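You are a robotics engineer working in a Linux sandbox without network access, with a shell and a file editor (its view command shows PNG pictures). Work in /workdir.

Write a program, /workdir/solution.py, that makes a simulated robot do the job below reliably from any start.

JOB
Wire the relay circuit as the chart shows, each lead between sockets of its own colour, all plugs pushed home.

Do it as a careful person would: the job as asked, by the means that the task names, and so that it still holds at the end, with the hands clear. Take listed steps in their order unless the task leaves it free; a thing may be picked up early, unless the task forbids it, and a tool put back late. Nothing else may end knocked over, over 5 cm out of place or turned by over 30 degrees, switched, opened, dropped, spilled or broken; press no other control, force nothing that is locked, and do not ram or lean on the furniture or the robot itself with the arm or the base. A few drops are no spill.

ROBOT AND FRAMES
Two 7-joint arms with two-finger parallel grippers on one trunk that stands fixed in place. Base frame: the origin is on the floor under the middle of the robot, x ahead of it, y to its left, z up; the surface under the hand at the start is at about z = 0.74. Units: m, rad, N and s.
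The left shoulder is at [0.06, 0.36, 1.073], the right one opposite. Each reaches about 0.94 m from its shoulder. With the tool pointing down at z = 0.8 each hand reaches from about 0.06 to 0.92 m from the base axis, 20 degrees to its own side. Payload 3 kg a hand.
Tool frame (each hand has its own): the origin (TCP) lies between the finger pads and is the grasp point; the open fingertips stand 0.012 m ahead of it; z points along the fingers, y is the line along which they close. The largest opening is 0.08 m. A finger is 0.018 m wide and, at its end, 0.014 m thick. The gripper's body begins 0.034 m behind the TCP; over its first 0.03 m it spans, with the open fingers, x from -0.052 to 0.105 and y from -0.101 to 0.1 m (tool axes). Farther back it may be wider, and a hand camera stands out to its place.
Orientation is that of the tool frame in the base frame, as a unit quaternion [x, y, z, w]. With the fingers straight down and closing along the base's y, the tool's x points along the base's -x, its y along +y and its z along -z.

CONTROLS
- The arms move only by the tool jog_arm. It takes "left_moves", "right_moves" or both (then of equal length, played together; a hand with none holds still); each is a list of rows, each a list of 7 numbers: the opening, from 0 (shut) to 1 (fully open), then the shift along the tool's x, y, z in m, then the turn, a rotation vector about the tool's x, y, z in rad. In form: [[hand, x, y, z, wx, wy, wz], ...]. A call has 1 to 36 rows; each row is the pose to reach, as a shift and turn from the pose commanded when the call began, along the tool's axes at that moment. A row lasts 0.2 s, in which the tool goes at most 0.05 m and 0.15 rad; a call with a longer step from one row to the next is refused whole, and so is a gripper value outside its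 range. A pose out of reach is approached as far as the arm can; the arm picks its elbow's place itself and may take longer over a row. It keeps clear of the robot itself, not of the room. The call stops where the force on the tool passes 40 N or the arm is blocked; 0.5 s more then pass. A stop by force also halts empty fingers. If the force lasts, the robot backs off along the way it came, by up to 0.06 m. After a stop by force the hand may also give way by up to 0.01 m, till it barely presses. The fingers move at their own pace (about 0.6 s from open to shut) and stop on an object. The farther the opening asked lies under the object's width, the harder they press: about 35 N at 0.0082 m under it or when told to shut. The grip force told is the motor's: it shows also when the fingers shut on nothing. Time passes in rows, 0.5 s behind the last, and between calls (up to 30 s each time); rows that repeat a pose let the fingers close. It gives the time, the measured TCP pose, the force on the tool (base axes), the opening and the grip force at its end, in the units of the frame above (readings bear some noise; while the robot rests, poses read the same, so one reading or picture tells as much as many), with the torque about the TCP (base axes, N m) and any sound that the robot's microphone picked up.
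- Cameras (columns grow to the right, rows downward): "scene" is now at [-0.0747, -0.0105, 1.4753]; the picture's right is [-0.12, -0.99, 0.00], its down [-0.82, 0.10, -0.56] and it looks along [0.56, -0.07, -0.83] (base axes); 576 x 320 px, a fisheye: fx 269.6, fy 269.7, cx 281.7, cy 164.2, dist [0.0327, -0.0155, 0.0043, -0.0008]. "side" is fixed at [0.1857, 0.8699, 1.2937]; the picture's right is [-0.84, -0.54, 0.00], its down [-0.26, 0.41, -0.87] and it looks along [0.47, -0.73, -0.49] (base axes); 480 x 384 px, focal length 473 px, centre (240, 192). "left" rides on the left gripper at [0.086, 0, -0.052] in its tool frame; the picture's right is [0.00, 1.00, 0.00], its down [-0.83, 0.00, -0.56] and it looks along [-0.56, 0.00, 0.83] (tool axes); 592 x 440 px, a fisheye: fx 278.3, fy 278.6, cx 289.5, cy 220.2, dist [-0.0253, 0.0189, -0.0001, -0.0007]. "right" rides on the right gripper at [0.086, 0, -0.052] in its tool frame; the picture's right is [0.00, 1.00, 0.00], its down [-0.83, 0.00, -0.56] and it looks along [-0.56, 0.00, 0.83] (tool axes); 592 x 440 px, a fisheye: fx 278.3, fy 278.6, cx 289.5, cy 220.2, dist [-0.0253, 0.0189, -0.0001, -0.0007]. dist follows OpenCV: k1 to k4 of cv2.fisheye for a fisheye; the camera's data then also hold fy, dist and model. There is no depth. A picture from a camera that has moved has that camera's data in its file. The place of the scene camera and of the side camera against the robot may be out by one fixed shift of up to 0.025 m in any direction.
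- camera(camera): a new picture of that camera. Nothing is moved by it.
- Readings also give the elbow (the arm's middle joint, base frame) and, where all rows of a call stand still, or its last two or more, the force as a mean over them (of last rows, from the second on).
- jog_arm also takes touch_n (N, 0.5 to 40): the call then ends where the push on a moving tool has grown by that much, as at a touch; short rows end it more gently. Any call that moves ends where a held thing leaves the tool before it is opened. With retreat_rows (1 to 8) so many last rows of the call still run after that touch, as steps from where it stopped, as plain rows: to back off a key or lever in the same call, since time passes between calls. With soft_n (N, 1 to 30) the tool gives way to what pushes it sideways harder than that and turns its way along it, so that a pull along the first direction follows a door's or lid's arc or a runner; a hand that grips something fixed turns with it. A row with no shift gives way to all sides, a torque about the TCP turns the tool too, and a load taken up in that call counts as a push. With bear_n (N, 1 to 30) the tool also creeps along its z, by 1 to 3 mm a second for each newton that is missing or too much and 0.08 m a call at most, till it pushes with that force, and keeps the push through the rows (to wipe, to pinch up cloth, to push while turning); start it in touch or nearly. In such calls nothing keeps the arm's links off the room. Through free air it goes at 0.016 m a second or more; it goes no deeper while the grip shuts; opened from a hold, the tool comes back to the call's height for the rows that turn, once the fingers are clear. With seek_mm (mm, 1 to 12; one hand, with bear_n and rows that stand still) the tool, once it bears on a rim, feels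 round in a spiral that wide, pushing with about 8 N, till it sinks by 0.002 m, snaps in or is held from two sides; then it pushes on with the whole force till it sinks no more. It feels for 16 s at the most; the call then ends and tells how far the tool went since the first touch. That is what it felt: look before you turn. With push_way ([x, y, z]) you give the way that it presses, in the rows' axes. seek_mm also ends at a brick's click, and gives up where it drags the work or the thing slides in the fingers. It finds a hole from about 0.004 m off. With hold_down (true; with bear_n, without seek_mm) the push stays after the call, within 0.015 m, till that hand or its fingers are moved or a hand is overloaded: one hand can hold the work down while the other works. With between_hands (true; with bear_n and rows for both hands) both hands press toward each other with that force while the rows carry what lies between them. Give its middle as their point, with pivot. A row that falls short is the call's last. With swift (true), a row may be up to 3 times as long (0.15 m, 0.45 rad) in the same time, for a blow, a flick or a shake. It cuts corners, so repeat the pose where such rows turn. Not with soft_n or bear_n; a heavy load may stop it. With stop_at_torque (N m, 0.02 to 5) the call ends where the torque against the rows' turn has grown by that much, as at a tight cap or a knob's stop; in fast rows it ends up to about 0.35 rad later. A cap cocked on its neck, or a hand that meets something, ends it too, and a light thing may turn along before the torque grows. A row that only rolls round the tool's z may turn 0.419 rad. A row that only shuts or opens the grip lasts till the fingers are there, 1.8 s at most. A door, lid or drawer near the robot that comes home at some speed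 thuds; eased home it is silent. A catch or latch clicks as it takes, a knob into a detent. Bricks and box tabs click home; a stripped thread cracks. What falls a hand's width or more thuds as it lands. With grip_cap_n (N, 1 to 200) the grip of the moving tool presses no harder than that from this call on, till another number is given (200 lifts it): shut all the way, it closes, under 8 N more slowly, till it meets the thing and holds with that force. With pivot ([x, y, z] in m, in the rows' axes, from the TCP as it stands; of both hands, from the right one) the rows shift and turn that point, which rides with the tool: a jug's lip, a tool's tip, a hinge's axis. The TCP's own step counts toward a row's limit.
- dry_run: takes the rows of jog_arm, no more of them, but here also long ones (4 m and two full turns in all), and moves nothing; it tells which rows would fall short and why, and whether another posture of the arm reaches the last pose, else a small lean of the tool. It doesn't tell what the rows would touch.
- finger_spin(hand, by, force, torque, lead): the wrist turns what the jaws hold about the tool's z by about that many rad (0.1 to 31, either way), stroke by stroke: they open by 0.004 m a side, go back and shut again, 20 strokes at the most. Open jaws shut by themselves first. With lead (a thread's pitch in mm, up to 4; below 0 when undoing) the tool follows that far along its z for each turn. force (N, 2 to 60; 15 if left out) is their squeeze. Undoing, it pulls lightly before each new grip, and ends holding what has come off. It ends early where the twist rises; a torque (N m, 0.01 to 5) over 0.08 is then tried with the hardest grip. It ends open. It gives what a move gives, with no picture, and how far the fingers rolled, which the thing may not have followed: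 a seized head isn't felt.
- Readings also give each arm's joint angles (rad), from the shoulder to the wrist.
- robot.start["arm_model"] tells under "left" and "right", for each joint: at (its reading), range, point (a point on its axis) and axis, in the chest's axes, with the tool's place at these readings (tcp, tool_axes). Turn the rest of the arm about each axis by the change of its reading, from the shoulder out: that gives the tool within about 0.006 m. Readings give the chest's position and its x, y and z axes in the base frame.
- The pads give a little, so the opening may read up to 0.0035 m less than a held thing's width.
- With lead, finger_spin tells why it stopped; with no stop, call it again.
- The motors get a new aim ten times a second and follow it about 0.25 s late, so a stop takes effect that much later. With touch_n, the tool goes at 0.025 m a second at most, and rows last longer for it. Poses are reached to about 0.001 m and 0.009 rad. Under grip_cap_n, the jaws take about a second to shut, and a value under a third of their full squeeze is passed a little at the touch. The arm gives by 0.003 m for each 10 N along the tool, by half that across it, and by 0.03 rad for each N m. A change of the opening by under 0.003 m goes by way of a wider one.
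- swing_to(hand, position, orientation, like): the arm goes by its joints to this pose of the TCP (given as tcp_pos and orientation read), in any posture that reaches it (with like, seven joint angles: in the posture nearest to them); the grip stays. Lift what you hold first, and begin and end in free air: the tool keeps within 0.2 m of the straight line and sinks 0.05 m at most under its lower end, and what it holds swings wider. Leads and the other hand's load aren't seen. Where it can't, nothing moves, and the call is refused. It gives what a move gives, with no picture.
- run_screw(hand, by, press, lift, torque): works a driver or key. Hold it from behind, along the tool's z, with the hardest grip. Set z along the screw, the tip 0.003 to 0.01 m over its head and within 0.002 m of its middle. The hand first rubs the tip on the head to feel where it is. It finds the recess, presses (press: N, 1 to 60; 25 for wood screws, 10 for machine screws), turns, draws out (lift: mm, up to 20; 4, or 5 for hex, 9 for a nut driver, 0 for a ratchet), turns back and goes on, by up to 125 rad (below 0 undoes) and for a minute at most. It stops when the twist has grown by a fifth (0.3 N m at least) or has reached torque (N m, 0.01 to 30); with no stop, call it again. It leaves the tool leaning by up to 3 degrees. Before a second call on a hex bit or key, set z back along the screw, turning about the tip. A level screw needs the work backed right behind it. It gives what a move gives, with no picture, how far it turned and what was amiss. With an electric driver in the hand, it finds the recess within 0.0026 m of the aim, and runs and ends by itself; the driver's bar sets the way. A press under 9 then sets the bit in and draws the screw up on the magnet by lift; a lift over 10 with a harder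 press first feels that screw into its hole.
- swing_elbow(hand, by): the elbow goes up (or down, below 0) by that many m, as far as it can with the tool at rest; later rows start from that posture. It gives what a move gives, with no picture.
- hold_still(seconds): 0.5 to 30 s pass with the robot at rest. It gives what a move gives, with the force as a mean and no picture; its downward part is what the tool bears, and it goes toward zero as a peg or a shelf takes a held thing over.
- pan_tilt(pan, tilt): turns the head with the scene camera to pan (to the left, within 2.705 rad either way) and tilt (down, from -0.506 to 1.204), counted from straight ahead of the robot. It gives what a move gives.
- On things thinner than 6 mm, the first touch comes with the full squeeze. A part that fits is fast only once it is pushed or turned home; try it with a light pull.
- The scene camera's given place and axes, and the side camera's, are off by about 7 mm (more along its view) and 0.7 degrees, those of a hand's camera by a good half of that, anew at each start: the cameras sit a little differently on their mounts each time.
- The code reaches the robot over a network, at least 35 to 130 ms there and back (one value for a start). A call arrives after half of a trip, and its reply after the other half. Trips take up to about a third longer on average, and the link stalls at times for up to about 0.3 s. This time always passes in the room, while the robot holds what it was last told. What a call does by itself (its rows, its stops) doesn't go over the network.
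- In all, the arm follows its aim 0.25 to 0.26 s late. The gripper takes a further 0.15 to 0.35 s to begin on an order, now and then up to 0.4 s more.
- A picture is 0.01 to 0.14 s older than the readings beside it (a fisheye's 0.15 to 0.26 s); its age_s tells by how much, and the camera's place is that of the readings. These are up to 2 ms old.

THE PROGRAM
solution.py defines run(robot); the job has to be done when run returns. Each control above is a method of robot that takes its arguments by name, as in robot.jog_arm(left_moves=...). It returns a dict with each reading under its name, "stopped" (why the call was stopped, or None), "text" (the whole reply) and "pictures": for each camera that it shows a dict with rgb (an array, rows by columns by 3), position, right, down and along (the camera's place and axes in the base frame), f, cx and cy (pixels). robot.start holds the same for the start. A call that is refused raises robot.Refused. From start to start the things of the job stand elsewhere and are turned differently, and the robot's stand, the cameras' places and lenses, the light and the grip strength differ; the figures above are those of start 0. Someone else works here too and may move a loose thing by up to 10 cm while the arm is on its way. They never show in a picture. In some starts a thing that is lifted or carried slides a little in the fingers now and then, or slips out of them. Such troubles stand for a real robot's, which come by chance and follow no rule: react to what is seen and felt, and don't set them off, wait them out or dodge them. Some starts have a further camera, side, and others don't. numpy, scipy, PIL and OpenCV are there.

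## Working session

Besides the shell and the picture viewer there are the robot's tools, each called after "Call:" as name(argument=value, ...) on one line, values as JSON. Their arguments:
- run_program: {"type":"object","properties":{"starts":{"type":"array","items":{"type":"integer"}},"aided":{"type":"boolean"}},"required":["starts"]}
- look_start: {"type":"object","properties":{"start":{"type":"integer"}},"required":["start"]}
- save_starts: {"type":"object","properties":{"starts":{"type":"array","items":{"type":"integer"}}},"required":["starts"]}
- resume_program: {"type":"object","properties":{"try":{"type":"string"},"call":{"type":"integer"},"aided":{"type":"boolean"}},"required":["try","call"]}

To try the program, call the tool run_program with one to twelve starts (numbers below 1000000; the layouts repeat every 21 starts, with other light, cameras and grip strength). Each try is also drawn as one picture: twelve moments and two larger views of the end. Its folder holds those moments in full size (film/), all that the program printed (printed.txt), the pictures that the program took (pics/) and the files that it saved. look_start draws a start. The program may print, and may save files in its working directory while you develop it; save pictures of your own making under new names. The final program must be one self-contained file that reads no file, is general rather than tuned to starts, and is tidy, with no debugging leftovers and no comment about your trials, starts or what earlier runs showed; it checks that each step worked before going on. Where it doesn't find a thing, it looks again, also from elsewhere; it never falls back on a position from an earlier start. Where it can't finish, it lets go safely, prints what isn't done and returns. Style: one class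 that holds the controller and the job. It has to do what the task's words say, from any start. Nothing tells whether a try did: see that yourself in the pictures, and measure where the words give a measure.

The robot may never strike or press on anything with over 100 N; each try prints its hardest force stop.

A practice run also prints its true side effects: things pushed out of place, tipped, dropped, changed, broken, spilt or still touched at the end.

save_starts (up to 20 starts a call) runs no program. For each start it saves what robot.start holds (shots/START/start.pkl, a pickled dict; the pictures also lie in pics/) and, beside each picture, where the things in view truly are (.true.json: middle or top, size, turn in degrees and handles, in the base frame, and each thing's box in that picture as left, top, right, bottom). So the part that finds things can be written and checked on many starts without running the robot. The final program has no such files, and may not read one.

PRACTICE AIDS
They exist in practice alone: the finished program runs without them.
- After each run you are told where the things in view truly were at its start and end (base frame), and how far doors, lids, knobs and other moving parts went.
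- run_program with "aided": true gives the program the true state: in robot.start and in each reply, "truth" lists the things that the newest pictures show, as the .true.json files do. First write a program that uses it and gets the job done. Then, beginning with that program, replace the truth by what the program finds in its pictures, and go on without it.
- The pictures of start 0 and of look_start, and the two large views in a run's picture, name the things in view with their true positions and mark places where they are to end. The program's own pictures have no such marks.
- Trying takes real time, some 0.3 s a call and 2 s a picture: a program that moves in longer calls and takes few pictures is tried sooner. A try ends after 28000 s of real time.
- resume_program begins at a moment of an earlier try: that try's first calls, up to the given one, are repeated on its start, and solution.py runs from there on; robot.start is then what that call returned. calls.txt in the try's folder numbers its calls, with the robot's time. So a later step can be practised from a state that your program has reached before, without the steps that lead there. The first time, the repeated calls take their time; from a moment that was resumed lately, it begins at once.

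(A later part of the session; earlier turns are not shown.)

```bash
cd /workdir && cat src/b_motion.py
```

```text
class Setback(Exception):
    """A step didn't work; the job looks anew and tries again."""


class RelayWirer:
    """The robot's controller and the wiring job."""

    def __init__(self, robot):
        self.robot = robot
        self.troubles = (Setback, robot.Refused)
        self.readings = dict(robot.start)
        self.opening = {hand: FULL_OPENING for hand in SIDE}
        self.held = {hand: None for hand in SIDE}
        self.mount = {hand: np.zeros(6) for hand in SIDE}
        self.board, self.yaw = None, 0.0
        self.plugged = {}
        self.missed = []
        self.popped = False
        self.hand_points = np.vstack([box_points(part, 0.012) for part in HAND_PARTS])

    # ---- Arms ----

    def measured(self, hand):
        """The TCP's position and the tool's axes."""
        return (np.array(self.readings[f"{hand}_tcp_pos"]),
                Rotation.from_quat(self.readings[f"{hand}_orientation"]).as_matrix())

    def pose(self, hand):
        position, axes = self.measured(hand)
        yaw, roll, pitch = Rotation.from_matrix(axes).as_euler("ZXY")
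        return posed(position, self.within_range(hand, yaw), wrapped(np.pi - pitch), roll)

    @staticmethod
    def within_range(hand, yaw):
        """The yaw as the wrist takes it; it turns much farther inward than outward."""
        middle = -SIDE[hand] * np.radians(60)
        return middle + wrapped(yaw - middle)

    @staticmethod
    def from_shoulder(hand, point):
        """The level way from a shoulder to a point."""
        return (point - SHOULDER * (1, SIDE[hand], 1)) * (1, 1, 0)

    def heard(self, sound):
        return sound in str(self.readings.get("heard"))

    def rows(self, hand, poses):
        position, axes = self.measured(hand)
        return [[self.opening[hand] / FULL_OPENING, *((pose[:3] - position) @ axes).tolist(),
                 *Rotation.from_matrix(axes.T @ tool_axes(pose)).as_rotvec().tolist()] for pose in poses]

    def steps(self, hand, path, step, gentle):
        """A path cut into rows. A gentle one is averaged over a hanging lead's swing time."""
        poses = [self.pose(hand)]
        for goal in path:
            change = goal - poses[-1]
            count = max(1, np.linalg.norm(change[:3]) / step, np.linalg.norm(change[3:]) / 0.125)
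            poses += list(np.linspace(poses[-1], goal, int(np.ceil(count)) + 1)[1:])
        if gentle:
            padded = np.array(poses[:1] * 5 + poses + poses[-1:] * 5)
            poses = [padded[i:i + 6].mean(0) for i in range(len(poses) + 5)]
        return poses[1:]

    def move(self, paths, step=0.04, rest=0, gentle=False, **options):
        """Moves hands along their paths together. Returns why it stopped short, or None."""
        plans = {hand: self.steps(hand, path, step, gentle) for hand, path in paths.items()}
        length = max(map(len, plans.values())) + rest
        plans = {hand: np.array(plan + plan[-1:] * (length - len(plan))) for hand, plan in plans.items()}
        turned = np.max([np.linalg.norm(plan[:, 3:] - self.pose(hand)[3:], axis=1)
                         for hand, plan in plans.items()], axis=0)
        count = min(36, int((np.maximum.accumulate(turned) < 2.4).sum()))
        moves = {f"{hand}_moves": self.rows(hand, plan[:count]) for hand, plan in plans.items()}
        self.readings = self.robot.jog_arm(**moves, **options)
        self.popped |= self.heard("pop")
        if self.readings["stopped"] or "out of reach" in self.readings["text"]:
            return self.readings["stopped"] or "out of reach"
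        if count < length:
            return self.move({hand: plan[count:] for hand, plan in plans.items()}, 0.048, **options)
        return None

    def go(self, hand, *path, roughly=False, **options):
        """Moves one hand through free air; roughly, it need only go as far as it reaches."""
        stopped = self.move({hand: path}, **options)
        self.check_hold(hand)
        if stopped and not (roughly and stopped == "out of reach"):
            raise Setback(f"the {hand} hand didn't get through: {stopped}")

    def reaches(self, hand, *path):
        reply = self.robot.dry_run(**{f"{hand}_moves": self.rows(hand, self.steps(hand, path, 0.3, False)[-36:])})
        return "fall short" not in reply["text"]

    def grip(self, hand, opening):
        """Works the fingers; a jolt against the bench may halt them once."""
        self.opening[hand] = opening
        if self.move({hand: [self.pose(hand)]}):
            self.move({hand: [self.pose(hand)]})

    def holds(self, hand):
        narrowest = 2 * (PIN_RADIUS if self.held[hand].hold == PIN_HOLD else PLUG_RADIUS)
        return narrowest - 0.0035 < self.readings[f"{hand}_opening"] < 2 * PLUG_RADIUS + 0.0015

    def check_hold(self, hand):
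        if self.held[hand] and not self.holds(hand):
            raise Setback(f"a plug slipped out of the {hand} hand")

    def settle(self, hand, pose, tolerance):
        """Works off the error that the joints' friction leaves."""
        for _ in range(4):
            error = pose - self.pose(hand)
            if np.linalg.norm(error[:2]) < tolerance and abs(error[2]) < 0.002 and abs(error[3:]).max() < 0.015:
                return
            self.go(hand, self.pose(hand) + 0.8 * error)

    def lower(self, hand, goal, beyond):
        """Lowers the hand to a pose, slowly at the end, and on by so much unless it touches.

        Returns how far above the pose it ends.
        """
        here, way = self.pose(hand), approach(goal)
        height = (here - goal)[:3] @ way
        depths = np.arange(height + beyond, max(height - 0.005, 0), -0.0012)[::-1]
        self.move({hand: [shifted(here, -depth * way) for depth in depths]}, step=0.005, touch_n=2.5)
        return (self.pose(hand) - goal)[:3] @ way

    def home(self, hand):
        return posed([0.52, self.board[1] + 0.40 * SIDE[hand], BENCH_Z + 0.30], 0, EASY_TILT)

    def aloft(self, hand, position, yaw):
        """A pose for carrying, at or near a position.

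        Close to the shoulder the tool leans, or the arm would fold and swing its elbow out.
        """
        way = self.from_shoulder(hand, position)
        distance, bearing = np.linalg.norm(way), np.arctan2(way[1], way[0]) - yaw
        lean = np.clip(2.5 * (0.60 - distance), 0, 0.6)
        return posed(position - max(0, distance - 0.60) * unit(way), yaw,
                     -lean * np.cos(bearing), -lean * np.sin(bearing))

    def transit(self, hand, goal):
        """A path to goal that passes above the board and its leads."""
        here = self.pose(hand)
        level = BENCH_Z + 0.22
        if np.linalg.norm(goal[:2] - here[:2]) < 0.03:
            return [goal]
        return [shifted(pose, max(0, level - pose[2]) * UP) for pose in (here, goal) if pose[2] < level] + [goal]

    def swing(self, hand, pose, posture=POSTURE):
        """Takes an empty hand to a pose in free air, with the arm near a posture."""
        twist = abs(np.subtract(self.readings[f"{hand}_joint angles"], posture))[[0, 2, 4]]
        if (twist < (0.45, 1.0, 1.0)).all() and abs(pose - self.pose(hand))[1] < 0.25:
            if np.linalg.norm(pose - self.pose(hand)) < 0.03 or not self.move({hand: self.transit(hand, pose)}):
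                return
        if self.pose(hand)[2] < BENCH_Z + 0.24:
            self.move({hand: [shifted(self.pose(hand), (BENCH_Z + 0.26 - self.pose(hand)[2]) * UP)]})
        with suppress(self.robot.Refused):
            self.readings = self.robot.swing_to(
                hand=hand, position=pose[:3].tolist(), like=list(posture),
                orientation=Rotation.from_matrix(tool_axes(pose)).as_quat().tolist())
        if np.linalg.norm((pose - self.pose(hand))[:3]) > 0.02:
            self.go(hand, *self.transit(hand, pose))

    def withdraw(self, hand):
        """Takes a hand out of the other one's way."""
        self.swing(hand, self.home(hand))

    # ---- Pictures ----

    def screens(self):
        """The things of known shape that may hide a plug."""
        boxes = []
        for hand in SIDE:
            fingers = [finger_box(side, self.readings[f"{hand}_opening"]) for side in (1, -1)]
            boxes += [(*self.measured(hand), np.array(box)) for box in (PALM, *fingers)]
        if self.board is not None:
            boxes.append((self.board, turn(self.yaw * UP), MODULES))
            boxes += [(self.socket(name), np.eye(3), STANDING_PLUG) for name in self.plugged]
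        return boxes

    def view_of(self, hand, picture):
        left, _, right = np.linalg.svd(np.array([picture[k] for k in ("right", "down", "along")]).T)
        chroma, masks = colour_maps(picture["rgb"])
        others = [ndimage.binary_dilation(masks.any(0) & ~mask, iterations=2) for mask in masks]
        view = dict(hand=hand, told=(np.array(picture["position"]), left @ right),
                    focal=np.array([picture["f"], picture["fy"]]),
                    centre=np.array([picture["cx"], picture["cy"]]),
                    lens=np.r_[picture["dist"][::-1], 1.0], chroma=chroma, masks=masks,
                    others=np.float32(others), litter=np.float32(masks.any(0)),
                    lit=np.float32(picture["rgb"].max(2) > 12), screens=self.screens())
        return self.mounted(view, self.mount[hand])

    @staticmethod
    def mounted(view, mount):
        """The view with its camera shifted and turned on its mount."""
        eye, axes = view["told"]
        return dict(view, eye=eye + axes @ mount[:3], axes=axes @ turn(mount[3:]))

    def look(self, hand):
        return self.view_of(hand, self.robot.camera(camera=hand)["pictures"][hand])

    def look_from(self, poses):
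        """Takes hands to these poses together and returns their views."""
        stopped = self.move({hand: self.transit(hand, pose) for hand, pose in poses.items()}, rest=2)
        if stopped and stopped != "out of reach":
            raise Setback(f"the way to a viewpoint was blocked: {stopped}")
        return [self.look(hand) for hand in poses]

    # ---- The board ----

    def on_bench(self, x, y, height=0.0):
        """A point given in the board's frame."""
        return self.board + turn(self.yaw * UP) @ [x, y, height]

    def from_board(self, points):
        return (points - self.board) @ turn(self.yaw * UP)

    def socket(self, name):
        return self.on_bench(*SOCKETS[name][:2], BOARD_TOP)

    def spot_board(self, view):
        """Takes the board's rough place from a view, if the view shows it."""
        place, yaw, score = match_sockets(ring_blobs(view, BENCH_Z + BOARD_TOP))
        if score >= 6:
            self.board, self.yaw = np.r_[place, BENCH_Z], yaw
        return score >= 6

    def sight_sockets(self, view):
        """The sockets that a view shows whole, as indices and pixels."""
        if not self.spot_board(view):
            return None
        seen = [(index, ring_centre(view, SOCKETS[name][2], self.socket(name)))
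                for index, name in enumerate(SOCKETS)]
        seen = [(index, pixel) for index, pixel in seen if pixel is not None]
        return (view, *map(np.array, zip(*seen))) if len(seen) >= 4 else None

    def calibrate(self, sightings):
        """Fits the board's pose and both cameras' mounts to the sockets seen in several views."""
        model = np.array([(x, y, BOARD_TOP) for x, y, _ in SOCKETS.values()])
        leeway = np.r_[0.05, 0.05, 0.0005, 0.1, np.tile(np.repeat([0.005, 0.008], 3), 2)]
        first = np.r_[self.board, self.yaw, np.zeros(12)]

        def misses(x):
            fit = first + x * leeway
            mounts = dict(zip(SIDE, fit[4:].reshape(2, 6)))
            points = fit[:3] + model @ turn(fit[3] * UP).T
            return np.concatenate([(project(self.mounted(view, mounts[view["hand"]]), points[which]) - pixels).ravel()
                                   for view, which, pixels in sightings] + [0.4 * x])

        result = least_squares(misses, np.zeros(16), loss="soft_l1", f_scale=0.5)
        if np.median(abs(result.fun[:-16])) > 0.6:
            raise Setback("the views of the board don't agree")
        fit = first + result.x * leeway
        self.board, self.yaw = fit[:3], fit[3]
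        self.mount = dict(zip(SIDE, fit[4:].reshape(2, 6)))

    def find_board(self):
        """Finds the board, and measures it and the hand cameras' mounts from several sides."""
        views = [self.view_of(hand, self.robot.start["pictures"][hand]) for hand in SIDE]
        spots = [(0.50, 0.16), (0.62, 0.25), (0.40, 0.30), (0.62, 0.14)]
        while not any(self.spot_board(view) for view in views):
            if not spots:
                raise Setback("the board is nowhere to be seen")
            x, y = spots.pop(0)
            views = self.look_from({hand: posed([x, y * side, 1.08], tilt=-0.2) for hand, side in SIDE.items()})
        sightings = []
        for hand, side in SIDE.items():
            self.withdraw(OTHER[hand])
            found = []
            for y, yaw, pitch in ((0.04, 35, 50), (-0.06, 0, 34), (0.04, -60, 40), (0.20, -5, 30),
                                  (0.0, -30, 45), (0.08, 15, 25)):
                pose = aimed(self.on_bench(0, y * side, BOARD_TOP), 0.24, *np.radians([yaw * side, pitch]))
                found += filter(None, map(self.sight_sockets, self.look_from({hand: pose})))
                if len(found) == 4:
                    break
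            if len(found) < 2:
                raise Setback(f"the {hand} camera doesn't show the sockets")
            sightings += found
        self.calibrate(sightings)
```

```bash
cd /workdir && sed -n 1,330p src/c_job.py
```

```text
    # ---- Loose plugs ----

    def plugs_in(self, views, colours=(RED, YELLOW, BLUE)):
        """The plugs lying on the bench, each as its best view shows it."""
        found = []
        for view in views:
            def allowed(points):
                local = self.from_board(points)
                return ((box_distance(local, BENCH) < 0) & (box_distance(local, CHART) > 0)
                        & (np.linalg.norm(points - view["eye"], axis=1) < 0.56))

            for colour in colours:
                found += lying_plugs(view, colour, BENCH_Z + PLUG_RADIUS, allowed)
        plugs = []
        for plug in sorted(found, key=lambda p: 0.3 * np.linalg.norm(p.front - p.view["eye"]) - p.score):
            mark_pin(plug)
            if all(plug_distance(plug_middle(plug), other) > 0.009 for other in plugs):
                plugs.append(plug)
        return [plug._replace(bend=bend_of(plug, plugs)) for plug in plugs]

    def in_lane(self, plug):
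        return box_distance(self.from_board(plug_middle(plug)), LANE) < 0

    def misses(self, plug):
        """The holds that were tried in vain on a plug lying here."""
        return [hold for other, hold in self.missed if np.linalg.norm(other.front - plug.front) < 0.012]

    def strangers(self, plugs, colour):
        """The plugs of other colours in the lane, but for those that can't be had."""
        return [plug for plug in plugs if self.in_lane(plug) and plug.colour != colour and len(self.misses(plug)) < 3]

    def survey(self, colour):
        """The plugs on the bench; if none has this colour, both hands look from more places."""
        for hand in SIDE:
            self.withdraw(hand)
        views = []
        for spots in ([(-0.19, 0.24, 14), (0.0, 0.36, 23)], [(-0.24, 0.40, 5), (-0.05, 0.24, 10), (0.10, 0.42, 30)]):
            for x, y, pitch in spots:
                views += self.look_from({hand: aimed(self.on_bench(x, y * side), 0.38, self.yaw, np.radians(pitch))
                                         for hand, side in SIDE.items()})
            plugs = self.plugs_in(views)
            if any(plug.colour == colour for plug in plugs):
                return plugs
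        raise Setback(f"no loose {COLOUR_NAMES[colour]} plug is to be seen")

    def lane_plugs(self, y, colour, count):
        """The lane's plugs of a colour, and its strangers; it looks twice for the expected count."""
        hand = "left" if self.on_bench(-0.2, y)[1] > 0 else "right"
        self.withdraw(OTHER[hand])
        views = []
        for x, aside, pitch in ((-0.14, 0.0, 24), (-0.17, 0.08, 5)):
            pose = aimed(self.on_bench(x, y + aside * SIDE[hand]), 0.36, self.yaw, np.radians(pitch))
            self.swing(hand, pose)
            views += self.look_from({hand: pose})
            plugs = self.plugs_in(views)
            own = [plug for plug in plugs if plug.colour == colour and self.in_lane(plug)]
            if len(own) == count:
                break
        return own, self.strangers(plugs, colour)

    # ---- Picking up ----

    def clearance(self, pose, opening):
        """How far the hand at this pose stays from the board, its plugs, the chart and the wall."""
        fingers = [box_points(finger_box(side, opening), 0.012) for side in (1, -1)]
        points = self.from_board(pose[:3] + np.vstack([self.hand_points, *fingers]) @ tool_axes(pose).T)
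        boxes = [MODULES, BASE_PLATE, CHART, WALL]
        boxes += [STANDING_PLUG * (2, 2, 1.6) + self.from_board(self.socket(name)) for name in self.plugged]
        return min(box_distance(points, box).min() for box in boxes)

    def grasp_at(self, hand, plug, hold, skew, tilt, roll):
        """A grasp with the fingertips on the bench; its cost says how awkward it is."""
        yaw = self.within_range(hand, np.arctan2(-plug.pin[1], -plug.pin[0]) + skew)
        pose = resting(posed(plug.front - hold.back * plug.pin, yaw, tilt, roll), hold.opening)
        view, axes, misses = plug.view, tool_axes(pose), self.misses(plug)
        trodden = cover(view, view["litter"], pose[:3] + fingertips(hold.opening) @ axes.T)
        pinched = cover(view, view["others"][plug.colour], pose[:3] + fingertips(0) @ axes.T)
        wrist_reach = np.linalg.norm(self.from_shoulder(hand, pose[:3] - 0.2 * axes[:, 2]))
        crossing = max(0, -SIDE[hand] * self.from_board(pose[:3])[1] - 0.15)
        cost = (6 * trodden + 4 * pinched - 20 * hold.opening + 4 * crossing
                + 2 * abs(skew) + 5 * abs(roll) + 0.8 * abs(tilt - EASY_TILT) + 0.3 * abs(yaw + 0.3 * SIDE[hand])
                + wrist_reach + 6 * max(0, 0.40 - wrist_reach) + 0.5 * (hold == PIN_HOLD)
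                + 0.5 * len(misses) + 0.5 * misses.count(hold) - 2 * plug.score - 0.1 * plug.bend)
        return Grasp(hand, pose, hold, plug, cost)

    def grasps(self, hand, plug, hold):
        """The ways to set the hand on a plug for a hold."""
        if hold.slanted:
            angles = [(0, -SLANT, 0)]
        elif hold == PIN_HOLD:
            angles = np.radians([(0, tilt, 0) for tilt in (-15, 0, 20)])
        else:
            angles = np.radians(list(itertools.product((0, -15, 15), (-15, 0, -30, 20), (0, 9, -9, 12, -12, 14, -14))))
        return [self.grasp_at(hand, plug, hold, *option) for option in angles]

    def choose(self, plugs, holds, hands, goal):
        """The best grasp that is clear of things and within reach, for a plug bound for goal, or None."""
        grasps = [grasp for option in itertools.product(hands, plugs, holds) for grasp in self.grasps(*option)]
        tried = set()
        for grasp in sorted(grasps, key=lambda g: g.cost + np.linalg.norm(self.from_shoulder(g.hand, goal))):
            kind = (grasp.hand, *grasp.plug.front, *grasp.pose[3:5])
            if kind in tried or self.clearance(grasp.pose, grasp.hold.opening) < 0.0025:
                continue
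            tried.add(kind)
            self.withdraw(OTHER[grasp.hand])
            hover = shifted(grasp.pose, HOVER * approach(grasp.pose))
            if self.reaches(grasp.hand, *self.transit(grasp.hand, hover), grasp.pose):
                return grasp
        return None

    def look_closely(self, grasp, holds):
        """Hovers over a grasp and plans it anew from a close view, following a plug that has moved."""
        hand = grasp.hand
        for _ in range(3):
            self.opening[hand] = 0.05
            self.go(hand, *self.transit(hand, shifted(grasp.pose, HOVER * approach(grasp.pose))), rest=2)
            view = self.look(hand)
            gap, plug = min(((np.linalg.norm(plug.front - grasp.plug.front), plug)
                             for plug in self.plugs_in([view], [grasp.plug.colour])),
                            key=lambda pair: pair[0], default=(np.inf, None))
            if gap > 0.12:
                break
            front, pin, _ = fit_plug([view], plug.colour, plug.front, plug.pin, UP,
                                     np.array([0.004, 0.004, 0.001, 0.2, 0.05]))
            plug = plug._replace(front=front, pin=unit(pin * (1, 1, 0)), bend=grasp.plug.bend)
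            grasp = self.choose([plug], holds, [hand], front)
            if grasp is None:
                break
            if gap < 0.02:
                return grasp
        raise Setback("a plug can't be gripped where it was seen")

    def pick(self, plugs, holds, goal):
        """Grips one of these lying plugs and lifts it a little. Returns the hand, or None if no hold suits."""
        grasp = self.choose(plugs, holds, SIDE, goal)
        if grasp is None:
            return None
        hand = grasp.hand
        self.missed.append((grasp.plug, None))
        grasp = self.look_closely(grasp, holds)
        self.missed[-1] = (grasp.plug, grasp.hold)
        above = shifted(grasp.pose, 0.025 * approach(grasp.pose))
        self.opening[hand] = grasp.hold.opening
        self.go(hand, above, rest=1)
        self.settle(hand, above, 0.0015)
        steep = abs(grasp.pose[4:]).sum() > 0.3  # only a corner of the pads is then level with the plug
        if self.lower(hand, grasp.pose, 0.006 if steep else -0.0013) > 0.0045:
            self.go(hand, above)
            if not grasp.hold.slanted:
                self.shove(hand, grasp.plug)
            raise Setback("the fingers met something above the bench")
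        self.grip(hand, 0)
        self.held[hand] = grasp._replace(pose=self.pose(hand))
        if not self.holds(hand):
            raise Setback("the fingers didn't close on the plug")
        self.missed.pop()
        self.go(hand, shifted(self.pose(hand), 0.06 * approach(grasp.pose)), step=0.02)
        return hand

    def shove(self, hand, plug):
        """Pushes a plug back by its pin, out from beside its neighbour."""
        flank = plug.front - np.linspace(0, PLUG_BODY, 9)[:, None] * plug.pin
        aside = min((np.cross(UP, plug.pin), np.cross(plug.pin, UP)),
                    key=lambda way: cover(plug.view, plug.view["litter"], flank + 0.016 * way))
        start, end = (self.grasp_at(hand, plug._replace(front=plug.front + 0.011 * aside), Hold(back, 0), 0, 0, 0).pose
                      for back in (-PIN - 0.016, 0.025))
        if min(self.clearance(start, 0), self.clearance(end, 0)) > 0.003:
            self.opening[hand] = 0
            self.go(hand, shifted(start, 0.025 * UP), rest=3)
            if self.lower(hand, start, -0.002) < 0.005:
                self.move({hand: [shifted(end, 0.002 * UP)]}, step=0.005, touch_n=4)
            self.go(hand, shifted(self.pose(hand), 0.05 * UP))

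    def take(self, plugs, goal):
        """Picks up one of these plugs, to move its lead toward goal. Returns the hand."""
        hand = self.pick(plugs, CARRYING_HOLDS, goal)
        if hand is None:
            self.missed += [(plug, None) for plug in plugs]
            raise Setback("no plug of the lead can be gripped")
        return hand

    def in_hand(self, hand):
        """The held plug's front face and pin in the tool frame, as it lay when it was gripped."""
        grasp = self.held[hand]
        axes = tool_axes(grasp.pose)
        return (grasp.plug.front - grasp.pose[:3]) @ axes * (1, 0, 1), unit(grasp.plug.pin @ axes * (1, 0, 1))

    # ---- Laying out ----

    def release(self, hand):
        self.held[hand] = None
        self.grip(hand, NARROW_OPENING)

    def set_down(self, hand, x, y, yaw, *path):
        """Carries the held plug along a path and lowers it onto the bench with its pin toward the robot."""
        tilt = min(self.held[hand].pose[4], EASY_TILT)
        pose = resting(posed(self.on_bench(x, y), self.yaw + yaw, tilt), 2 * PLUG_RADIUS)
        self.go(hand, *path, shifted(pose, 0.025 * UP), step=0.03)
        self.lower(hand, pose, -0.002)

    def let_go(self, hand):
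        self.release(hand)
        self.go(hand, shifted(self.pose(hand), 0.05 * UP))

    def swivel(self, hand):
        """Leans the hand back while the bench keeps its lightly held plug level, and lifts the plug."""
        here, grasp = self.pose(hand), self.held[hand]
        tilts = np.linspace(here[4], -SLANT - 0.045, 10)
        path = [resting(posed(here[:3], here[3], tilt), 2 * PLUG_RADIUS) for tilt in tilts]
        self.move({hand: [here]}, rest=2, grip_cap_n=4)
        self.move({hand: path}, step=0.002, rest=1)
        self.move({hand: [self.pose(hand)]}, rest=3, grip_cap_n=200)
        pin = -heading(here[3])
        front = np.r_[here[:2], BENCH_Z + PLUG_RADIUS] + grasp.hold.back * pin
        self.held[hand] = grasp._replace(pose=self.pose(hand), plug=grasp.plug._replace(front=front, pin=pin))
        self.go(hand, shifted(self.pose(hand), 0.06 * UP), step=0.02)

    def lay_out(self, hand, x, left_y, right_y):
        """Lifts the held lead till it hangs and lays it down untwisted, as a U that opens toward the robot."""
        grasp, here = self.held[hand], self.pose(hand)
        tail_y, head_y = (left_y, right_y)[::grasp.plug.bend]
        x += grasp.hold.back - 0.015
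        self.missed = [miss for miss in self.missed if miss[0].colour != grasp.plug.colour]

        def over(ahead, share, height):
            pose = self.aloft(hand, self.on_bench(x + ahead, tail_y + share * (head_y - tail_y), height), self.yaw)
            droop = np.sin(np.clip(grasp.pose[4] - pose[4], -0.5, 1.0))
            return shifted(pose, 0.045 * droop * UP)

        place = self.from_board(here[:3])
        top = self.aloft(hand, self.on_bench(min(place[0], -0.1), place[1], LEAD_DROP + 0.06), here[3])
        self.go(hand, shifted(here, 0.12 * UP), top, roughly=True)
        self.go(hand, over(-0.105, 0, LEAD_DROP + 0.04), gentle=True, rest=2)
        self.go(hand, over(-0.105, 0, LEAD_DROP - 0.015), step=0.02, rest=2)
        splay = 0.25 * np.sign(tail_y - head_y)
        self.set_down(hand, x, head_y, splay, over(-0.045, 0, 0.35), over(0.025, 0.85, 0.16))
        self.let_go(hand)

    def draw_out(self, hand, name):
        """Sets the held plug down as far in front of a socket as a lead plugged in there reaches."""
        x, y = SOCKETS[name][:2]
        self.set_down(hand, -0.275, y, 0, *(self.aloft(hand, self.on_bench(x + ahead, y, height), self.yaw)
                                            for ahead, height in ((-0.12, 0.33), (-0.23, 0.20))))

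    @staticmethod
    def with_partners(chosen, plugs):
        """The chosen plugs and the ones of their colour that lie right beside them."""
        return [plug for plug in plugs if any(
            plug.colour == other.colour and np.linalg.norm(plug.front - other.front) < 0.06 for other in chosen)]

    def park(self, plugs, others):
        """Moves the lead of one of these plugs toward the bench's left front corner, away from the wall."""
        places = [self.from_board(plug.front)[:2] for plug in others if not self.in_lane(plug)]
        y = max((0.28, 0.32, 0.36), key=lambda y: min(
            (np.linalg.norm(place - (-0.17, y + 0.05)) for place in places), default=0))
        if self.take(plugs, self.on_bench(-0.27, y)) == "left":
            self.lay_out("left", -0.27, y + 0.10, y)
        else:
            self.lay_out("right", -0.26, 0.14, 0.04)

    @staticmethod
    def staging(name):
        """Where across the lane the left and the right plug of a lead for this socket are laid.

        The right one goes in first, so that the cable bends the way it will run on the board.
        """
        y = max(SOCKETS[name][1] + 0.02, -0.02)
        return y, y - 0.15

    def stage(self, name):
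        """Clears the lane and lays a lead of a socket's colour out in it."""
        colour = SOCKETS[name][2]
        for _ in range(6):
            plugs = self.survey(colour)
            own = [plug for plug in plugs if plug.colour == colour]
            crowd = [plug for plug in own if self.in_lane(plug)]
            in_way = self.strangers(plugs, colour) or (crowd if len(crowd) > 2 else [])
            if not in_way:
                hand = self.take(self.with_partners(crowd, plugs) or own, self.on_bench(-0.26, SOCKETS[name][1]))
                return self.lay_out(hand, -0.26, *self.staging(name))
            self.park(self.with_partners(in_way, plugs), plugs)
        raise Setback("the bench in front of the board isn't clear")

    def take_head(self, name):
        """Picks up a plug of the lead that is laid out, ready to go into a socket. Returns the hand."""
        plugs, strangers = self.lane_plugs(np.mean(self.staging(name)), SOCKETS[name][2], 2)
        if len(plugs) != 2 or strangers:
            raise Setback("the lead doesn't lie alone in front of the board")
        for plug in sorted(plugs, key=lambda plug: self.from_board(plug.front)[1]):
            if hand := self.pick([plug], SLANTED_HOLDS, self.socket(name)):
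                return hand
        raise Setback("the lead doesn't lie as it should")

    def take_tail(self, anchor, name):
        """Picks up the free plug of the lead in anchor, ready to go into a socket. Returns the hand.

        A plug that leaves no room for the slanted hand is drawn away from the board. If it
        springs back, it is drawn away again and kept in the hand.
        """
        for attempt in range(3):
            y = (SOCKETS[anchor][1] + self.staging(anchor)[0]) / 2
            plugs, _ = self.lane_plugs(y, SOCKETS[anchor][2], 1)
            if len(plugs) != 1 or len(self.misses(plugs[0])) > 2 or self.popped:
                break
            if len(self.misses(plugs[0])) < 2 and (hand := self.pick(plugs, SLANTED_HOLDS, self.socket(name))):
                return hand
            if attempt and (hand := self.pick(plugs, MIDDLE_HOLDS, self.socket(name))):
                self.draw_out(hand, anchor)
                self.swivel(hand)
                return hand
            if not (hand := self.pick(plugs, CARRYING_HOLDS, self.socket(anchor))):
                break
            self.draw_out(hand, anchor)
            self.let_go(hand)
        self.unplug(anchor)
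        raise Setback("the lead's free plug couldn't be had")

    # ---- Plugging in ----

    def station(self, name):
        """The pose in front of a socket where the held plug points down and is measured."""
        return posed(self.on_bench(-0.11, SOCKETS[name][1], 0.18), self.yaw, SLANT)

    def measure_grip(self, hand, name, attempt):
        """The front face and pin of the plug held for a socket, in the tool frame, as both cameras show them."""
        helper, fits = OTHER[hand], []
        for angle in np.roll([115, 100, 127], -attempt):
            pose = aimed(self.pose(hand)[:3], 0.30, self.yaw + SIDE[hand] * np.radians(angle), np.radians(76))
            if self.reaches(helper, pose):
```

```bash
cd /workdir && sed -n 331,900p src/c_job.py
```

```text
                views = self.look_from({helper: pose}) + [self.look(hand)]
                self.check_hold(hand)
                front, pin, fitted = self.fit_held(hand, SOCKETS[name][2], views, *self.in_hand(hand))
                if fitted >= 14:
                    fits.append((fitted + 6 * sits_well(name, front, pin), front, pin))
                if fitted >= 22 and sits_well(name, front, pin):
                    break
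        self.withdraw(helper)
        if not fits:
            raise Setback("the held plug can't be made out")
        _, front, pin = max(fits, key=lambda fit: fit[0])
        if not sits_well(name, front, pin):
            self.missed.append((self.held[hand].plug, self.held[hand].hold))
            raise Setback("the plug sits badly in the fingers")
        return front, pin

    def fit_held(self, hand, colour, views, front, pin):
        """The held plug's pose in the tool frame, and how many outline points fit in the first view."""
        position, axes = self.measured(hand)
        middle, aside = front - PLUG_BODY / 2 * pin, np.cross([0, 1, 0], pin)
        grid = np.array(list(itertools.product(np.arange(-12, 13, 2.0), np.arange(-8, 9, 2.0), np.arange(-24, 25, 6.0))))
        pins = unit(pin + np.tan(np.radians(grid[:, 2:])) * aside)
        fronts = middle + 0.001 * grid[:, :2] @ [pin, aside] + PLUG_BODY / 2 * pins
        scores = sum(plug_match(view, colour, position + fronts @ axes.T, pins @ axes.T) for view in views)
        best = np.argmax(scores - 0.001 * np.linalg.norm(grid * (1, 1, 0.3), axis=1))
        front, pin, fitted = fit_plug(views, colour, position + axes @ fronts[best], axes @ pins[best], axes[:, 1],
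                                      np.array([0.004, 0.004, 0.001, 0.15, 0.03]))
        return (front - position) @ axes * (1, 0, 1), unit(pin @ axes * (1, 0, 1)), fitted[0]

    def seated_pose(self, name, front, pin):
        """The pose in which the hand holds its plug upright and home in a socket."""
        pose = posed(self.socket(name) - PIN * UP, self.yaw, tilt_over(name, pin))
        return shifted(pose, -tool_axes(pose) @ (front + PIN * pin))

    def drape(self, hand, seated, anchor):
        """Draws a lead that stands in anchor nearly taut behind the back row, so its slack falls there."""
        side, (x, y), goal = SIDE[hand], SOCKETS[anchor][:2], self.from_board(seated[:3])[1]

        def taut(*way):
            return np.array([x, y, BOARD_TOP + 0.025]) + SPAN * unit(np.array(way))

        for far in (0.12, 0.09, 0.06):
            places = (taut(-0.06, (goal - y) / 3, 0.3), taut(far - x, 0.03 * side, 0.28),
                      (far, (y + goal) / 2 + 0.02 * side, 0.20))
            path = [posed(self.on_bench(*place), *seated[3:5]) for place in places]
            if self.reaches(hand, *(shifted(pose, 0.015 * heading(self.yaw)) for pose in path)):
                for pose in path + [shifted(seated, 0.10 * UP)]:
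                    self.go(hand, pose, step=0.03)
                return

    def sweep(self, hand, seated, furrow):
        """Clears a socket of cables by ploughing along a furrow, with the pin just above the board."""
        path = [shifted(seated, turn(self.yaw * UP) @ [x / 1000, y / 1000, PIN + 0.002]) for x, y in furrow]
        self.go(hand, shifted(path[0], 0.018 * UP), path[0], step=0.01)
        if self.move({hand: path[1:]}, step=0.005, touch_n=4):
            self.go(hand, *(shifted(pose, 0.03 * UP) for pose in (self.pose(hand), path[-1])), step=0.01)

    def push_home(self, hand, seated):
        """Feels for the hole and pushes the plug in. Tells if it snapped home."""
        start = shifted(seated, (PIN + 0.003) * UP)
        self.go(hand, start, step=0.01)
        self.settle(hand, start, 0.0006)
        self.move({hand: [self.pose(hand)]}, rest=2, bear_n=16, seek_mm=4,
                  push_way=(-UP @ self.measured(hand)[1]).tolist())
        return self.heard("snap") and self.pose(hand)[2] - seated[2] < 0.004

    def plug_in(self, hand, name, anchor=None):
        """Turns the held plug pin down, pushes it home in a socket and lets go."""
        here, station = self.pose(hand), self.station(name)
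        # Tilting over closer to the shoulder would fold the arm and swing its elbow out.
        path = [posed(np.r_[here[:2], BENCH_Z + 0.12], here[3], -SLANT / 2), posed(station[:3], self.yaw)]
        for attempt, furrow in enumerate((None, *FURROWS)):
            self.go(hand, *path, station, step=0.03)
            seated = self.seated_pose(name, *self.measure_grip(hand, name, attempt))
            if anchor:
                self.drape(hand, seated, anchor)
            self.go(hand, shifted(seated, 0.065 * UP), shifted(seated, (PIN + 0.02) * UP), step=0.03)
            if self.popped:
                raise Setback("the lead's other plug was pulled loose")
            if furrow:
                self.sweep(hand, seated, furrow)
            if self.push_home(hand, seated):
                break
            self.go(hand, shifted(self.pose(hand), 0.03 * UP), step=0.005)
            self.popped = False
            path = [shifted(seated, 0.08 * UP)]
        else:
            raise Setback(f"the plug didn't go home in {name}")
        self.plugged[name] = Seat(self.pose(hand), self.readings[f"{hand}_joint angles"], self.held[hand])
        self.release(hand)
        back = -0.05 * tool_axes(seated)[:, 2]
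        self.go(hand, shifted(self.pose(hand), back), step=0.025)
        self.go(hand, shifted(self.pose(hand), back + 0.11 * UP), step=0.025)

    def unplug(self, name):
        """Draws a plug out of its socket and lays its lead out again."""
        pose, joints, grasp = self.plugged[name]
        hand, back = grasp.hand, -0.05 * tool_axes(pose)[:, 2]
        self.withdraw(OTHER[hand])
        self.swing(hand, shifted(pose, 2 * back + 0.11 * UP), joints)
        self.opening[hand] = PICK_OPENING
        self.go(hand, shifted(pose, back))
        self.go(hand, pose, step=0.01)
        self.settle(hand, pose, 0.001)
        self.grip(hand, 0)
        self.held[hand] = grasp
        del self.plugged[name]
        self.go(hand, shifted(self.pose(hand), (PIN + 0.01) * UP), step=0.003)
        self.lay_out(hand, -0.26, *self.staging(name))

    # ---- The job ----

    def connect(self, ends):
        """Joins two sockets with a lead of their colour."""
        if not any(name in self.plugged for name in ends):
            self.stage(ends[0])
            self.popped = False
            self.plug_in(self.take_head(ends[0]), ends[0])
        anchor, other = ends if ends[0] in self.plugged else ends[::-1]
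        self.plug_in(self.take_tail(anchor, other), other, anchor)

    def inspect(self):
        """Looks at the board and forgets each plug that no view shows standing in its socket."""
        unseen, body = list(self.plugged), np.linspace(0.01, 0.03, 11)[:, None] * UP
        hand = "left" if self.board[1] > 0 else "right"
        self.withdraw(OTHER[hand])
        for y, yaw, pitch in ((0.0, 0, 50), (0.09, -20, 40), (-0.09, 20, 40), (0.0, -30 * SIDE[hand], 60)):
            self.swing(hand, aimed(self.on_bench(0, y, BOARD_TOP), 0.3, self.yaw + np.radians(yaw), np.radians(pitch)))
            view, = self.look_from({hand: self.pose(hand)})
            view["screens"] = []
            unseen = [name for name in unseen
                      if in_mask(view, view["masks"][SOCKETS[name][2]], self.socket(name) + body).mean() < 0.7]
            if not unseen:
                return
        for name in unseen:
            del self.plugged[name]
        raise Setback(f"no plug stands in {', '.join(unseen)}")

    def recover(self, name):
        """Empties the hands, laying a held plug down in front of a socket, and raises them."""
        for hand in SIDE:
            if self.held[hand] and self.holds(hand):
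                with suppress(*self.troubles):
                    if self.pose(hand)[2] < BENCH_Z + 0.15:
                        self.go(hand, shifted(self.pose(hand), 0.06 * UP), step=0.01)
                    self.withdraw(OTHER[hand])
                    self.draw_out(hand, name)
                    self.let_go(hand)
            if self.opening[hand] == 0:
                self.release(hand)
        self.clear_hands()

    def clear_hands(self):
        for hand in SIDE:
            with suppress(*self.troubles):
                self.withdraw(hand)

    def missing(self):
        return [ends for ends in WIRING if not all(name in self.plugged for name in ends)]

    def wire(self):
        """Makes the chart's connections one after another and ends with the hands clear."""
        setbacks = Counter()
        while self.missing() and setbacks[self.missing()[0]] < PATIENCE:
            ends = self.missing()[0]
            try:
                self.connect(ends)
                self.inspect()
            except self.troubles as trouble:
                print(f"{ends[0]} to {ends[1]}: {trouble}")
                setbacks[ends] += 1
                self.recover(max(ends, key=lambda name: name in self.plugged))
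        self.clear_hands()

    def work(self):
        """Does the job and says what is left undone."""
        for _ in range(3):
            try:
                self.find_board()
            except self.troubles as trouble:
                print(f"Finding the board: {trouble}")
            else:
                self.wire()
                break
        for ends in self.missing():
            print(f"Not done: {ends[0]} to {ends[1]}")
        if not self.missing():
            print("All six leads are plugged in.")


def run(robot):
    RelayWirer(robot).work()
```

```bash
cd /workdir && ls old old/v6 2>/dev/null; for f in a_head.py b_motion.py c_job.py; do diff old/v6/$f src/$f; done; cat e10.py; cat mk.sh; cat rp.py; cat ed.py; cat src/dev.py
```

```text
old:
v1
v2
v3
v4
v5
v6

old/v6:
a_head.py
b_motion.py
c_job.py
dev.py
4c4
< robot. Each plug is then gripped with the hand leaning back by 45 degrees, so that it points
---
> robot. Each plug is then gripped with the hand leaning back by some 45 degrees, so that it points
85c85,86
< SLANT = np.radians(45)
---
> SLANT = np.radians(47)
> ASKEW = np.radians(5)  # how far from upright a pin may be pushed in
181,183c182,189
< def sits_well(front, pin):
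<     """Tells if a plug held like this can go home with the fingers and the palm clear of the board."""
<     return np.radians(26) < lean_of(pin) < np.radians(56) and 0.016 < front @ pin < 0.031
---
> def tilt_over(name, pin):
>     """The tilt that brings a held pin nearest to upright with the palm and the camera clear of the board."""
>     return np.clip(lean_of(pin), *np.radians([28, 52 if SOCKETS[name][0] > 0 else 58]))
> 
> 
> def sits_well(name, front, pin):
>     """Tells if a plug held like this can go home in a socket with the hand clear of the board."""
>     return abs(tilt_over(name, pin) - lean_of(pin)) < ASKEW and 0.016 < front @ pin < 0.031
209c209
<         tilts = np.linspace(here[4], -SLANT - 0.08, 10)
---
>         tilts = np.linspace(here[4], -SLANT - 0.045, 10)
325,326c325,326
<     def measure_grip(self, hand, colour, attempt):
<         """The held plug's front face and pin in the tool frame, as both cameras show them."""
---
>     def measure_grip(self, hand, name, attempt):
>         """The front face and pin of the plug held for a socket, in the tool frame, as both cameras show them."""
333c333
<                 front, pin, fitted = self.fit_held(hand, colour, views, *self.in_hand(hand))
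---
>                 front, pin, fitted = self.fit_held(hand, SOCKETS[name][2], views, *self.in_hand(hand))
335,336c335,336
<                     fits.append((fitted + 6 * sits_well(front, pin), front, pin))
<                 if fitted >= 22 and sits_well(front, pin):
---
>                     fits.append((fitted + 6 * sits_well(name, front, pin), front, pin))
>                 if fitted >= 22 and sits_well(name, front, pin):
342c342,343
<         if not sits_well(front, pin):
---
>         if not sits_well(name, front, pin):
>             self.missed.append((self.held[hand].plug, self.held[hand].hold))
361c362
<         pose = posed(self.socket(name) - PIN * UP, self.yaw, np.clip(lean_of(pin), *np.radians([30, 52])))
---
>         pose = posed(self.socket(name) - PIN * UP, self.yaw, tilt_over(name, pin))
403c404
<             seated = self.seated_pose(name, *self.measure_grip(hand, SOCKETS[name][2], attempt))
---
>             seated = self.seated_pose(name, *self.measure_grip(hand, name, attempt))
def run(robot):
    import builtins
    log=open('log.txt','w'); real=builtins.print
    def both(*a,**k):
        real(*a,**k,file=log); log.flush()
        if a and not str(a[0]).startswith(('   ','FIT','DEPTH','CONN','DRAPE','BEND')): real(*[str(x)[:700] for x in a])
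    globals()['print']=both
    globals().update(PATIENCE=8)
    class W(RelayWirer):
        def fit_held(s,*a):
            r=RelayWirer.fit_held(s,*a); print('FIT',r[0],np.degrees(lean_of(r[1])),r[2]); return r
        def push_home(s,hand,seated):
            r=RelayWirer.push_home(s,hand,seated); print('DEPTH',(s.pose(hand)-seated)[:3],s.readings.get('heard')); return r
        def inspect(s):
            RelayWirer.inspect(s); print('CONNECTED',len(s.plugged))
        def lay_out(s,hand,*a):
            print('BEND',s.held[hand].plug.bend); return RelayWirer.lay_out(s,hand,*a)
        def pick(s,plugs,holds,goal):
            if FORCE and holds is SLANTED_HOLDS and len(s.plugged)%2 and s.readings['time']<FORCE: return None
            return RelayWirer.pick(s,plugs,holds,goal)
    robot=Spy(robot); w=W(robot); robot.w=w
    try:
        w.work()
    except Exception:
        print(traceback.format_exc()[-600:])
    print('plugged',len(w.plugged),'real %.0f'%(time.time()-robot.t0))
    robot.save()
FORCE=0
cat src/a_head.py src/b_motion.py $(ls src/c_*.py 2>/dev/null) src/dev.py $1 > solution.py; python3 -m py_compile solution.py; date
# replay helper: rebuild a RelayWirer at a shot
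import pickle,sys
exec(open('src/a_head.py').read()+open('src/b_motion.py').read()+open('src/c_job.py').read())
np.set_printoptions(precision=4, suppress=True, linewidth=170)
from mont import mont
_cache={}
def shots(run):
    if run not in _cache: _cache.clear(); _cache[run]=pickle.load(open(f'runs/{run}/shots.pkl','rb'))
    return _cache[run]
class R:
    Refused=KeyError
    def __init__(s,rep): s.start=rep
def at(run,i):
    s=shots(run)[i]; w=RelayWirer(R(s['rep'])); st=s['state']
    w.board,w.yaw,w.mount,w.plugged=st['board'],st['yaw'],st['mount'],st['plugged']
    v=w.view_of(s['cam'],s); v['rgb']=s['rgb']
    return w,v,s
def sub(path, old, new):
    s=open(path).read()
    assert s.count(old)==1, (path, old, s.count(old))
    open(path,'w').write(s.replace(old,new))
def between(path, a, b, new):
    s=open(path).read(); i=s.index(a); j=s.index(b,i); open(path,'w').write(s[:i]+new+s[j:])
A,B,C='src/a_head.py','src/b_motion.py','src/c_job.py'


import pickle, time, sys, traceback
np.set_printoptions(precision=4, suppress=True, linewidth=170)
class Spy:
    def __init__(s, robot):
        s.r=robot; s.start=robot.start; s.Refused=robot.Refused; s.shots=[]; s.tag=''; s.t0=time.time(); s.n=0; s.last=robot.start
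    def __getattr__(s, name):
        f=getattr(s.r,name)
        def call(**kw):
            t=time.time(); rep=f(**kw)
            if name!='dry_run': s.n+=1
            if name not in('dry_run','camera'): s.last=rep
            if name=='dry_run' and 'short' in rep['text']: print('   dry:',rep['text'][:150])
            if name=='camera':
                c=kw['camera']; d=dict(rep['pictures'][c]); d['cam']=c; d['tag']=sys._getframe(2).f_code.co_name+'/'+sys._getframe(4).f_code.co_name; d['truth']=rep.get('truth')
                d['rep']={k:v for k,v in s.last.items() if k not in('pictures','truth','text')}; d['n']=s.n
                w=getattr(s,'w',None)
                if w is not None: d['state']=dict(board=w.board,yaw=w.yaw,mount=dict(w.mount),plugged={k:None for k in w.plugged},held={h:(w.in_hand(h) if w.held[h] else None) for h in SIDE},opening=dict(w.opening))
                s.shots.append(d); print('   [%d] shot %d %s %s'%(s.n,len(s.shots)-1,c,d['tag']))
            elif name!='dry_run':
                hs=[h for h in SIDE if h+'_moves' in kw or kw.get('hand')==h]
                who=[f.name for f in traceback.extract_stack()[:-1] if f.name not in('move','go')][-1]
                print('   [%d] %s t=%.1f real %.0f/%.0f'%(s.n,who,rep['time'],time.time()-t,time.time()-s.t0),*['%s%d %s F%s op%.1f elb%s'%(h[0].upper(),len(kw.get(h+'_moves',[])),rep[h+'_tcp_pos'],rep.get(h+'_mean force',rep[h+'_wrist_force']),rep[h+'_opening']*1000,np.round(rep[h+'_elbow'][1],2))+' q'+str(np.round(rep[h+'_joint angles'],1)[[0,1,2,4,5]].tolist()) for h in hs],(rep['stopped'] or '')[:110],rep.get('heard',''),
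                      *[k+':'+str(v) for k,v in rep.items() if not k.startswith(('left_','right_','chest','head','stopped','left joints','right joints')) and k not in('text','time','truth','pictures','heard')])
            return rep
        return call
    def save(s): pickle.dump(s.shots,open('shots.pkl','wb'))
```

```bash
cd /workdir && for s in 43 44 46 47 49 50 51 52 55 57 59 61; do echo "== $s"; grep -h "FIT" runs/020_start$s/printed.txt | head -30 | cut -c1-140; done | head -120
```

```text
== 43
== 44
== 46
== 47
== 49
== 50
== 51
== 52
== 55
== 57
== 59
== 61
```

```bash
cd /workdir && cat ls.py; python3 ls.py 020 | tail -30; for s in 43 44 46 47 49 50 51 52 55 57 59 61; do grep -h "^FIT" runs/020_start$s/log.txt | awk '{print $(NF-1)}' | tr '\n' ' ' | awk '{for(i=1;i<=NF;i++) printf "%.0f ", $i; print ""}'; done
```

```text
import re,sys,glob,numpy as np
for run in sys.argv[1:]:
    rows=[]
    for f in sorted(glob.glob(f'runs/{run}_start*/log.txt')):
        st=int(f.split('start')[1].split('/')[0]); kind=None; op=None; low=None; fresh=False
        for l in open(f):
            m=re.search(r'look_from/(take_\w+)',l)
            if m: kind=m[1][5:]; fresh=True
            m=re.search(r'\] lower .*?\[([^\]]*)\] F\[([^\]]*)\]',l)
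            if m: low=[float(x) for x in m[1].split(',')]+[float(m[2].split(',')[2])]
            m=re.search(r'\] grip .*?F\[([^\]]*)\] op(\S+)',l)
            if m and fresh: op=float(m[2]); fz=float(m[1].split(',')[2])
            m=re.match(r'FIT \[([^\]]*)\] (\S+) \[?(\d+)',l)
            if m and fresh and int(m[3])>=22:
                fr=[float(x) for x in m[1].split()]; a=np.radians(float(m[2])); 
                rows.append((st,kind=='tail',float(m[2]),1000*(fr[0]*np.sin(a)+fr[2]*np.cos(a)),1000*(fr[2]*np.sin(a)-fr[0]*np.cos(a)),op,1000*(low[2]-.74),fz)); fresh=False
    R=np.array(rows); print(run,len(R),'cols: start tail lean along below opening z fz')
    for name,sel in (('heads',R[:,1]==0),('tails',R[:,1]==1)):
        print(name,sel.sum(),np.round(np.percentile(R[sel,2:5],[2,10,50,90,98],axis=0).T,1).tolist())
020 158 cols: start tail lean along below opening z fz
heads 72 [[39.3, 40.6, 43.0, 45.9, 49.3], [20.4, 21.8, 23.4, 24.6, 26.0], [5.5, 6.4, 8.0, 9.2, 10.0]]
tails 86 [[32.5, 44.3, 46.2, 56.8, 60.0], [15.5, 18.4, 21.1, 24.2, 26.0], [4.4, 6.5, 8.3, 9.5, 11.2]]
45 44 43 51 40 48 45 48 43 43 46 41 49 
40 46 55 46 45 46 48 45 46 58 56 58 57 57 58 46 46 46 58 58 60 58 58 59 57 56 58 59 58 59 57 56 57 49 50 41 46 
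42 34 42 48 43 44 46 46 40 50 39 45 44 45 
41 50 50 49 45 45 47 43 43 44 39 50 42 45 45 28 49 28 
45 51 44 54 38 46 46 44 42 45 46 45 
44 53 46 45 45 47 45 52 43 45 46 44 
42 44 41 46 41 49 40 50 42 50 47 45 49 
44 44 45 57 56 57 45 41 46 42 44 46 49 50 48 29 46 44 
42 50 41 52 42 49 41 46 44 48 46 46 
46 45 42 55 42 63 63 61 46 42 47 41 51 46 56 53 56 47 
42 45 46 45 43 40 44 45 56 56 56 58 57 57 40 44 45 44 50 
50 69 70 72 45 42 45 41 44 47 48 41 46 45 50 49 45 
```

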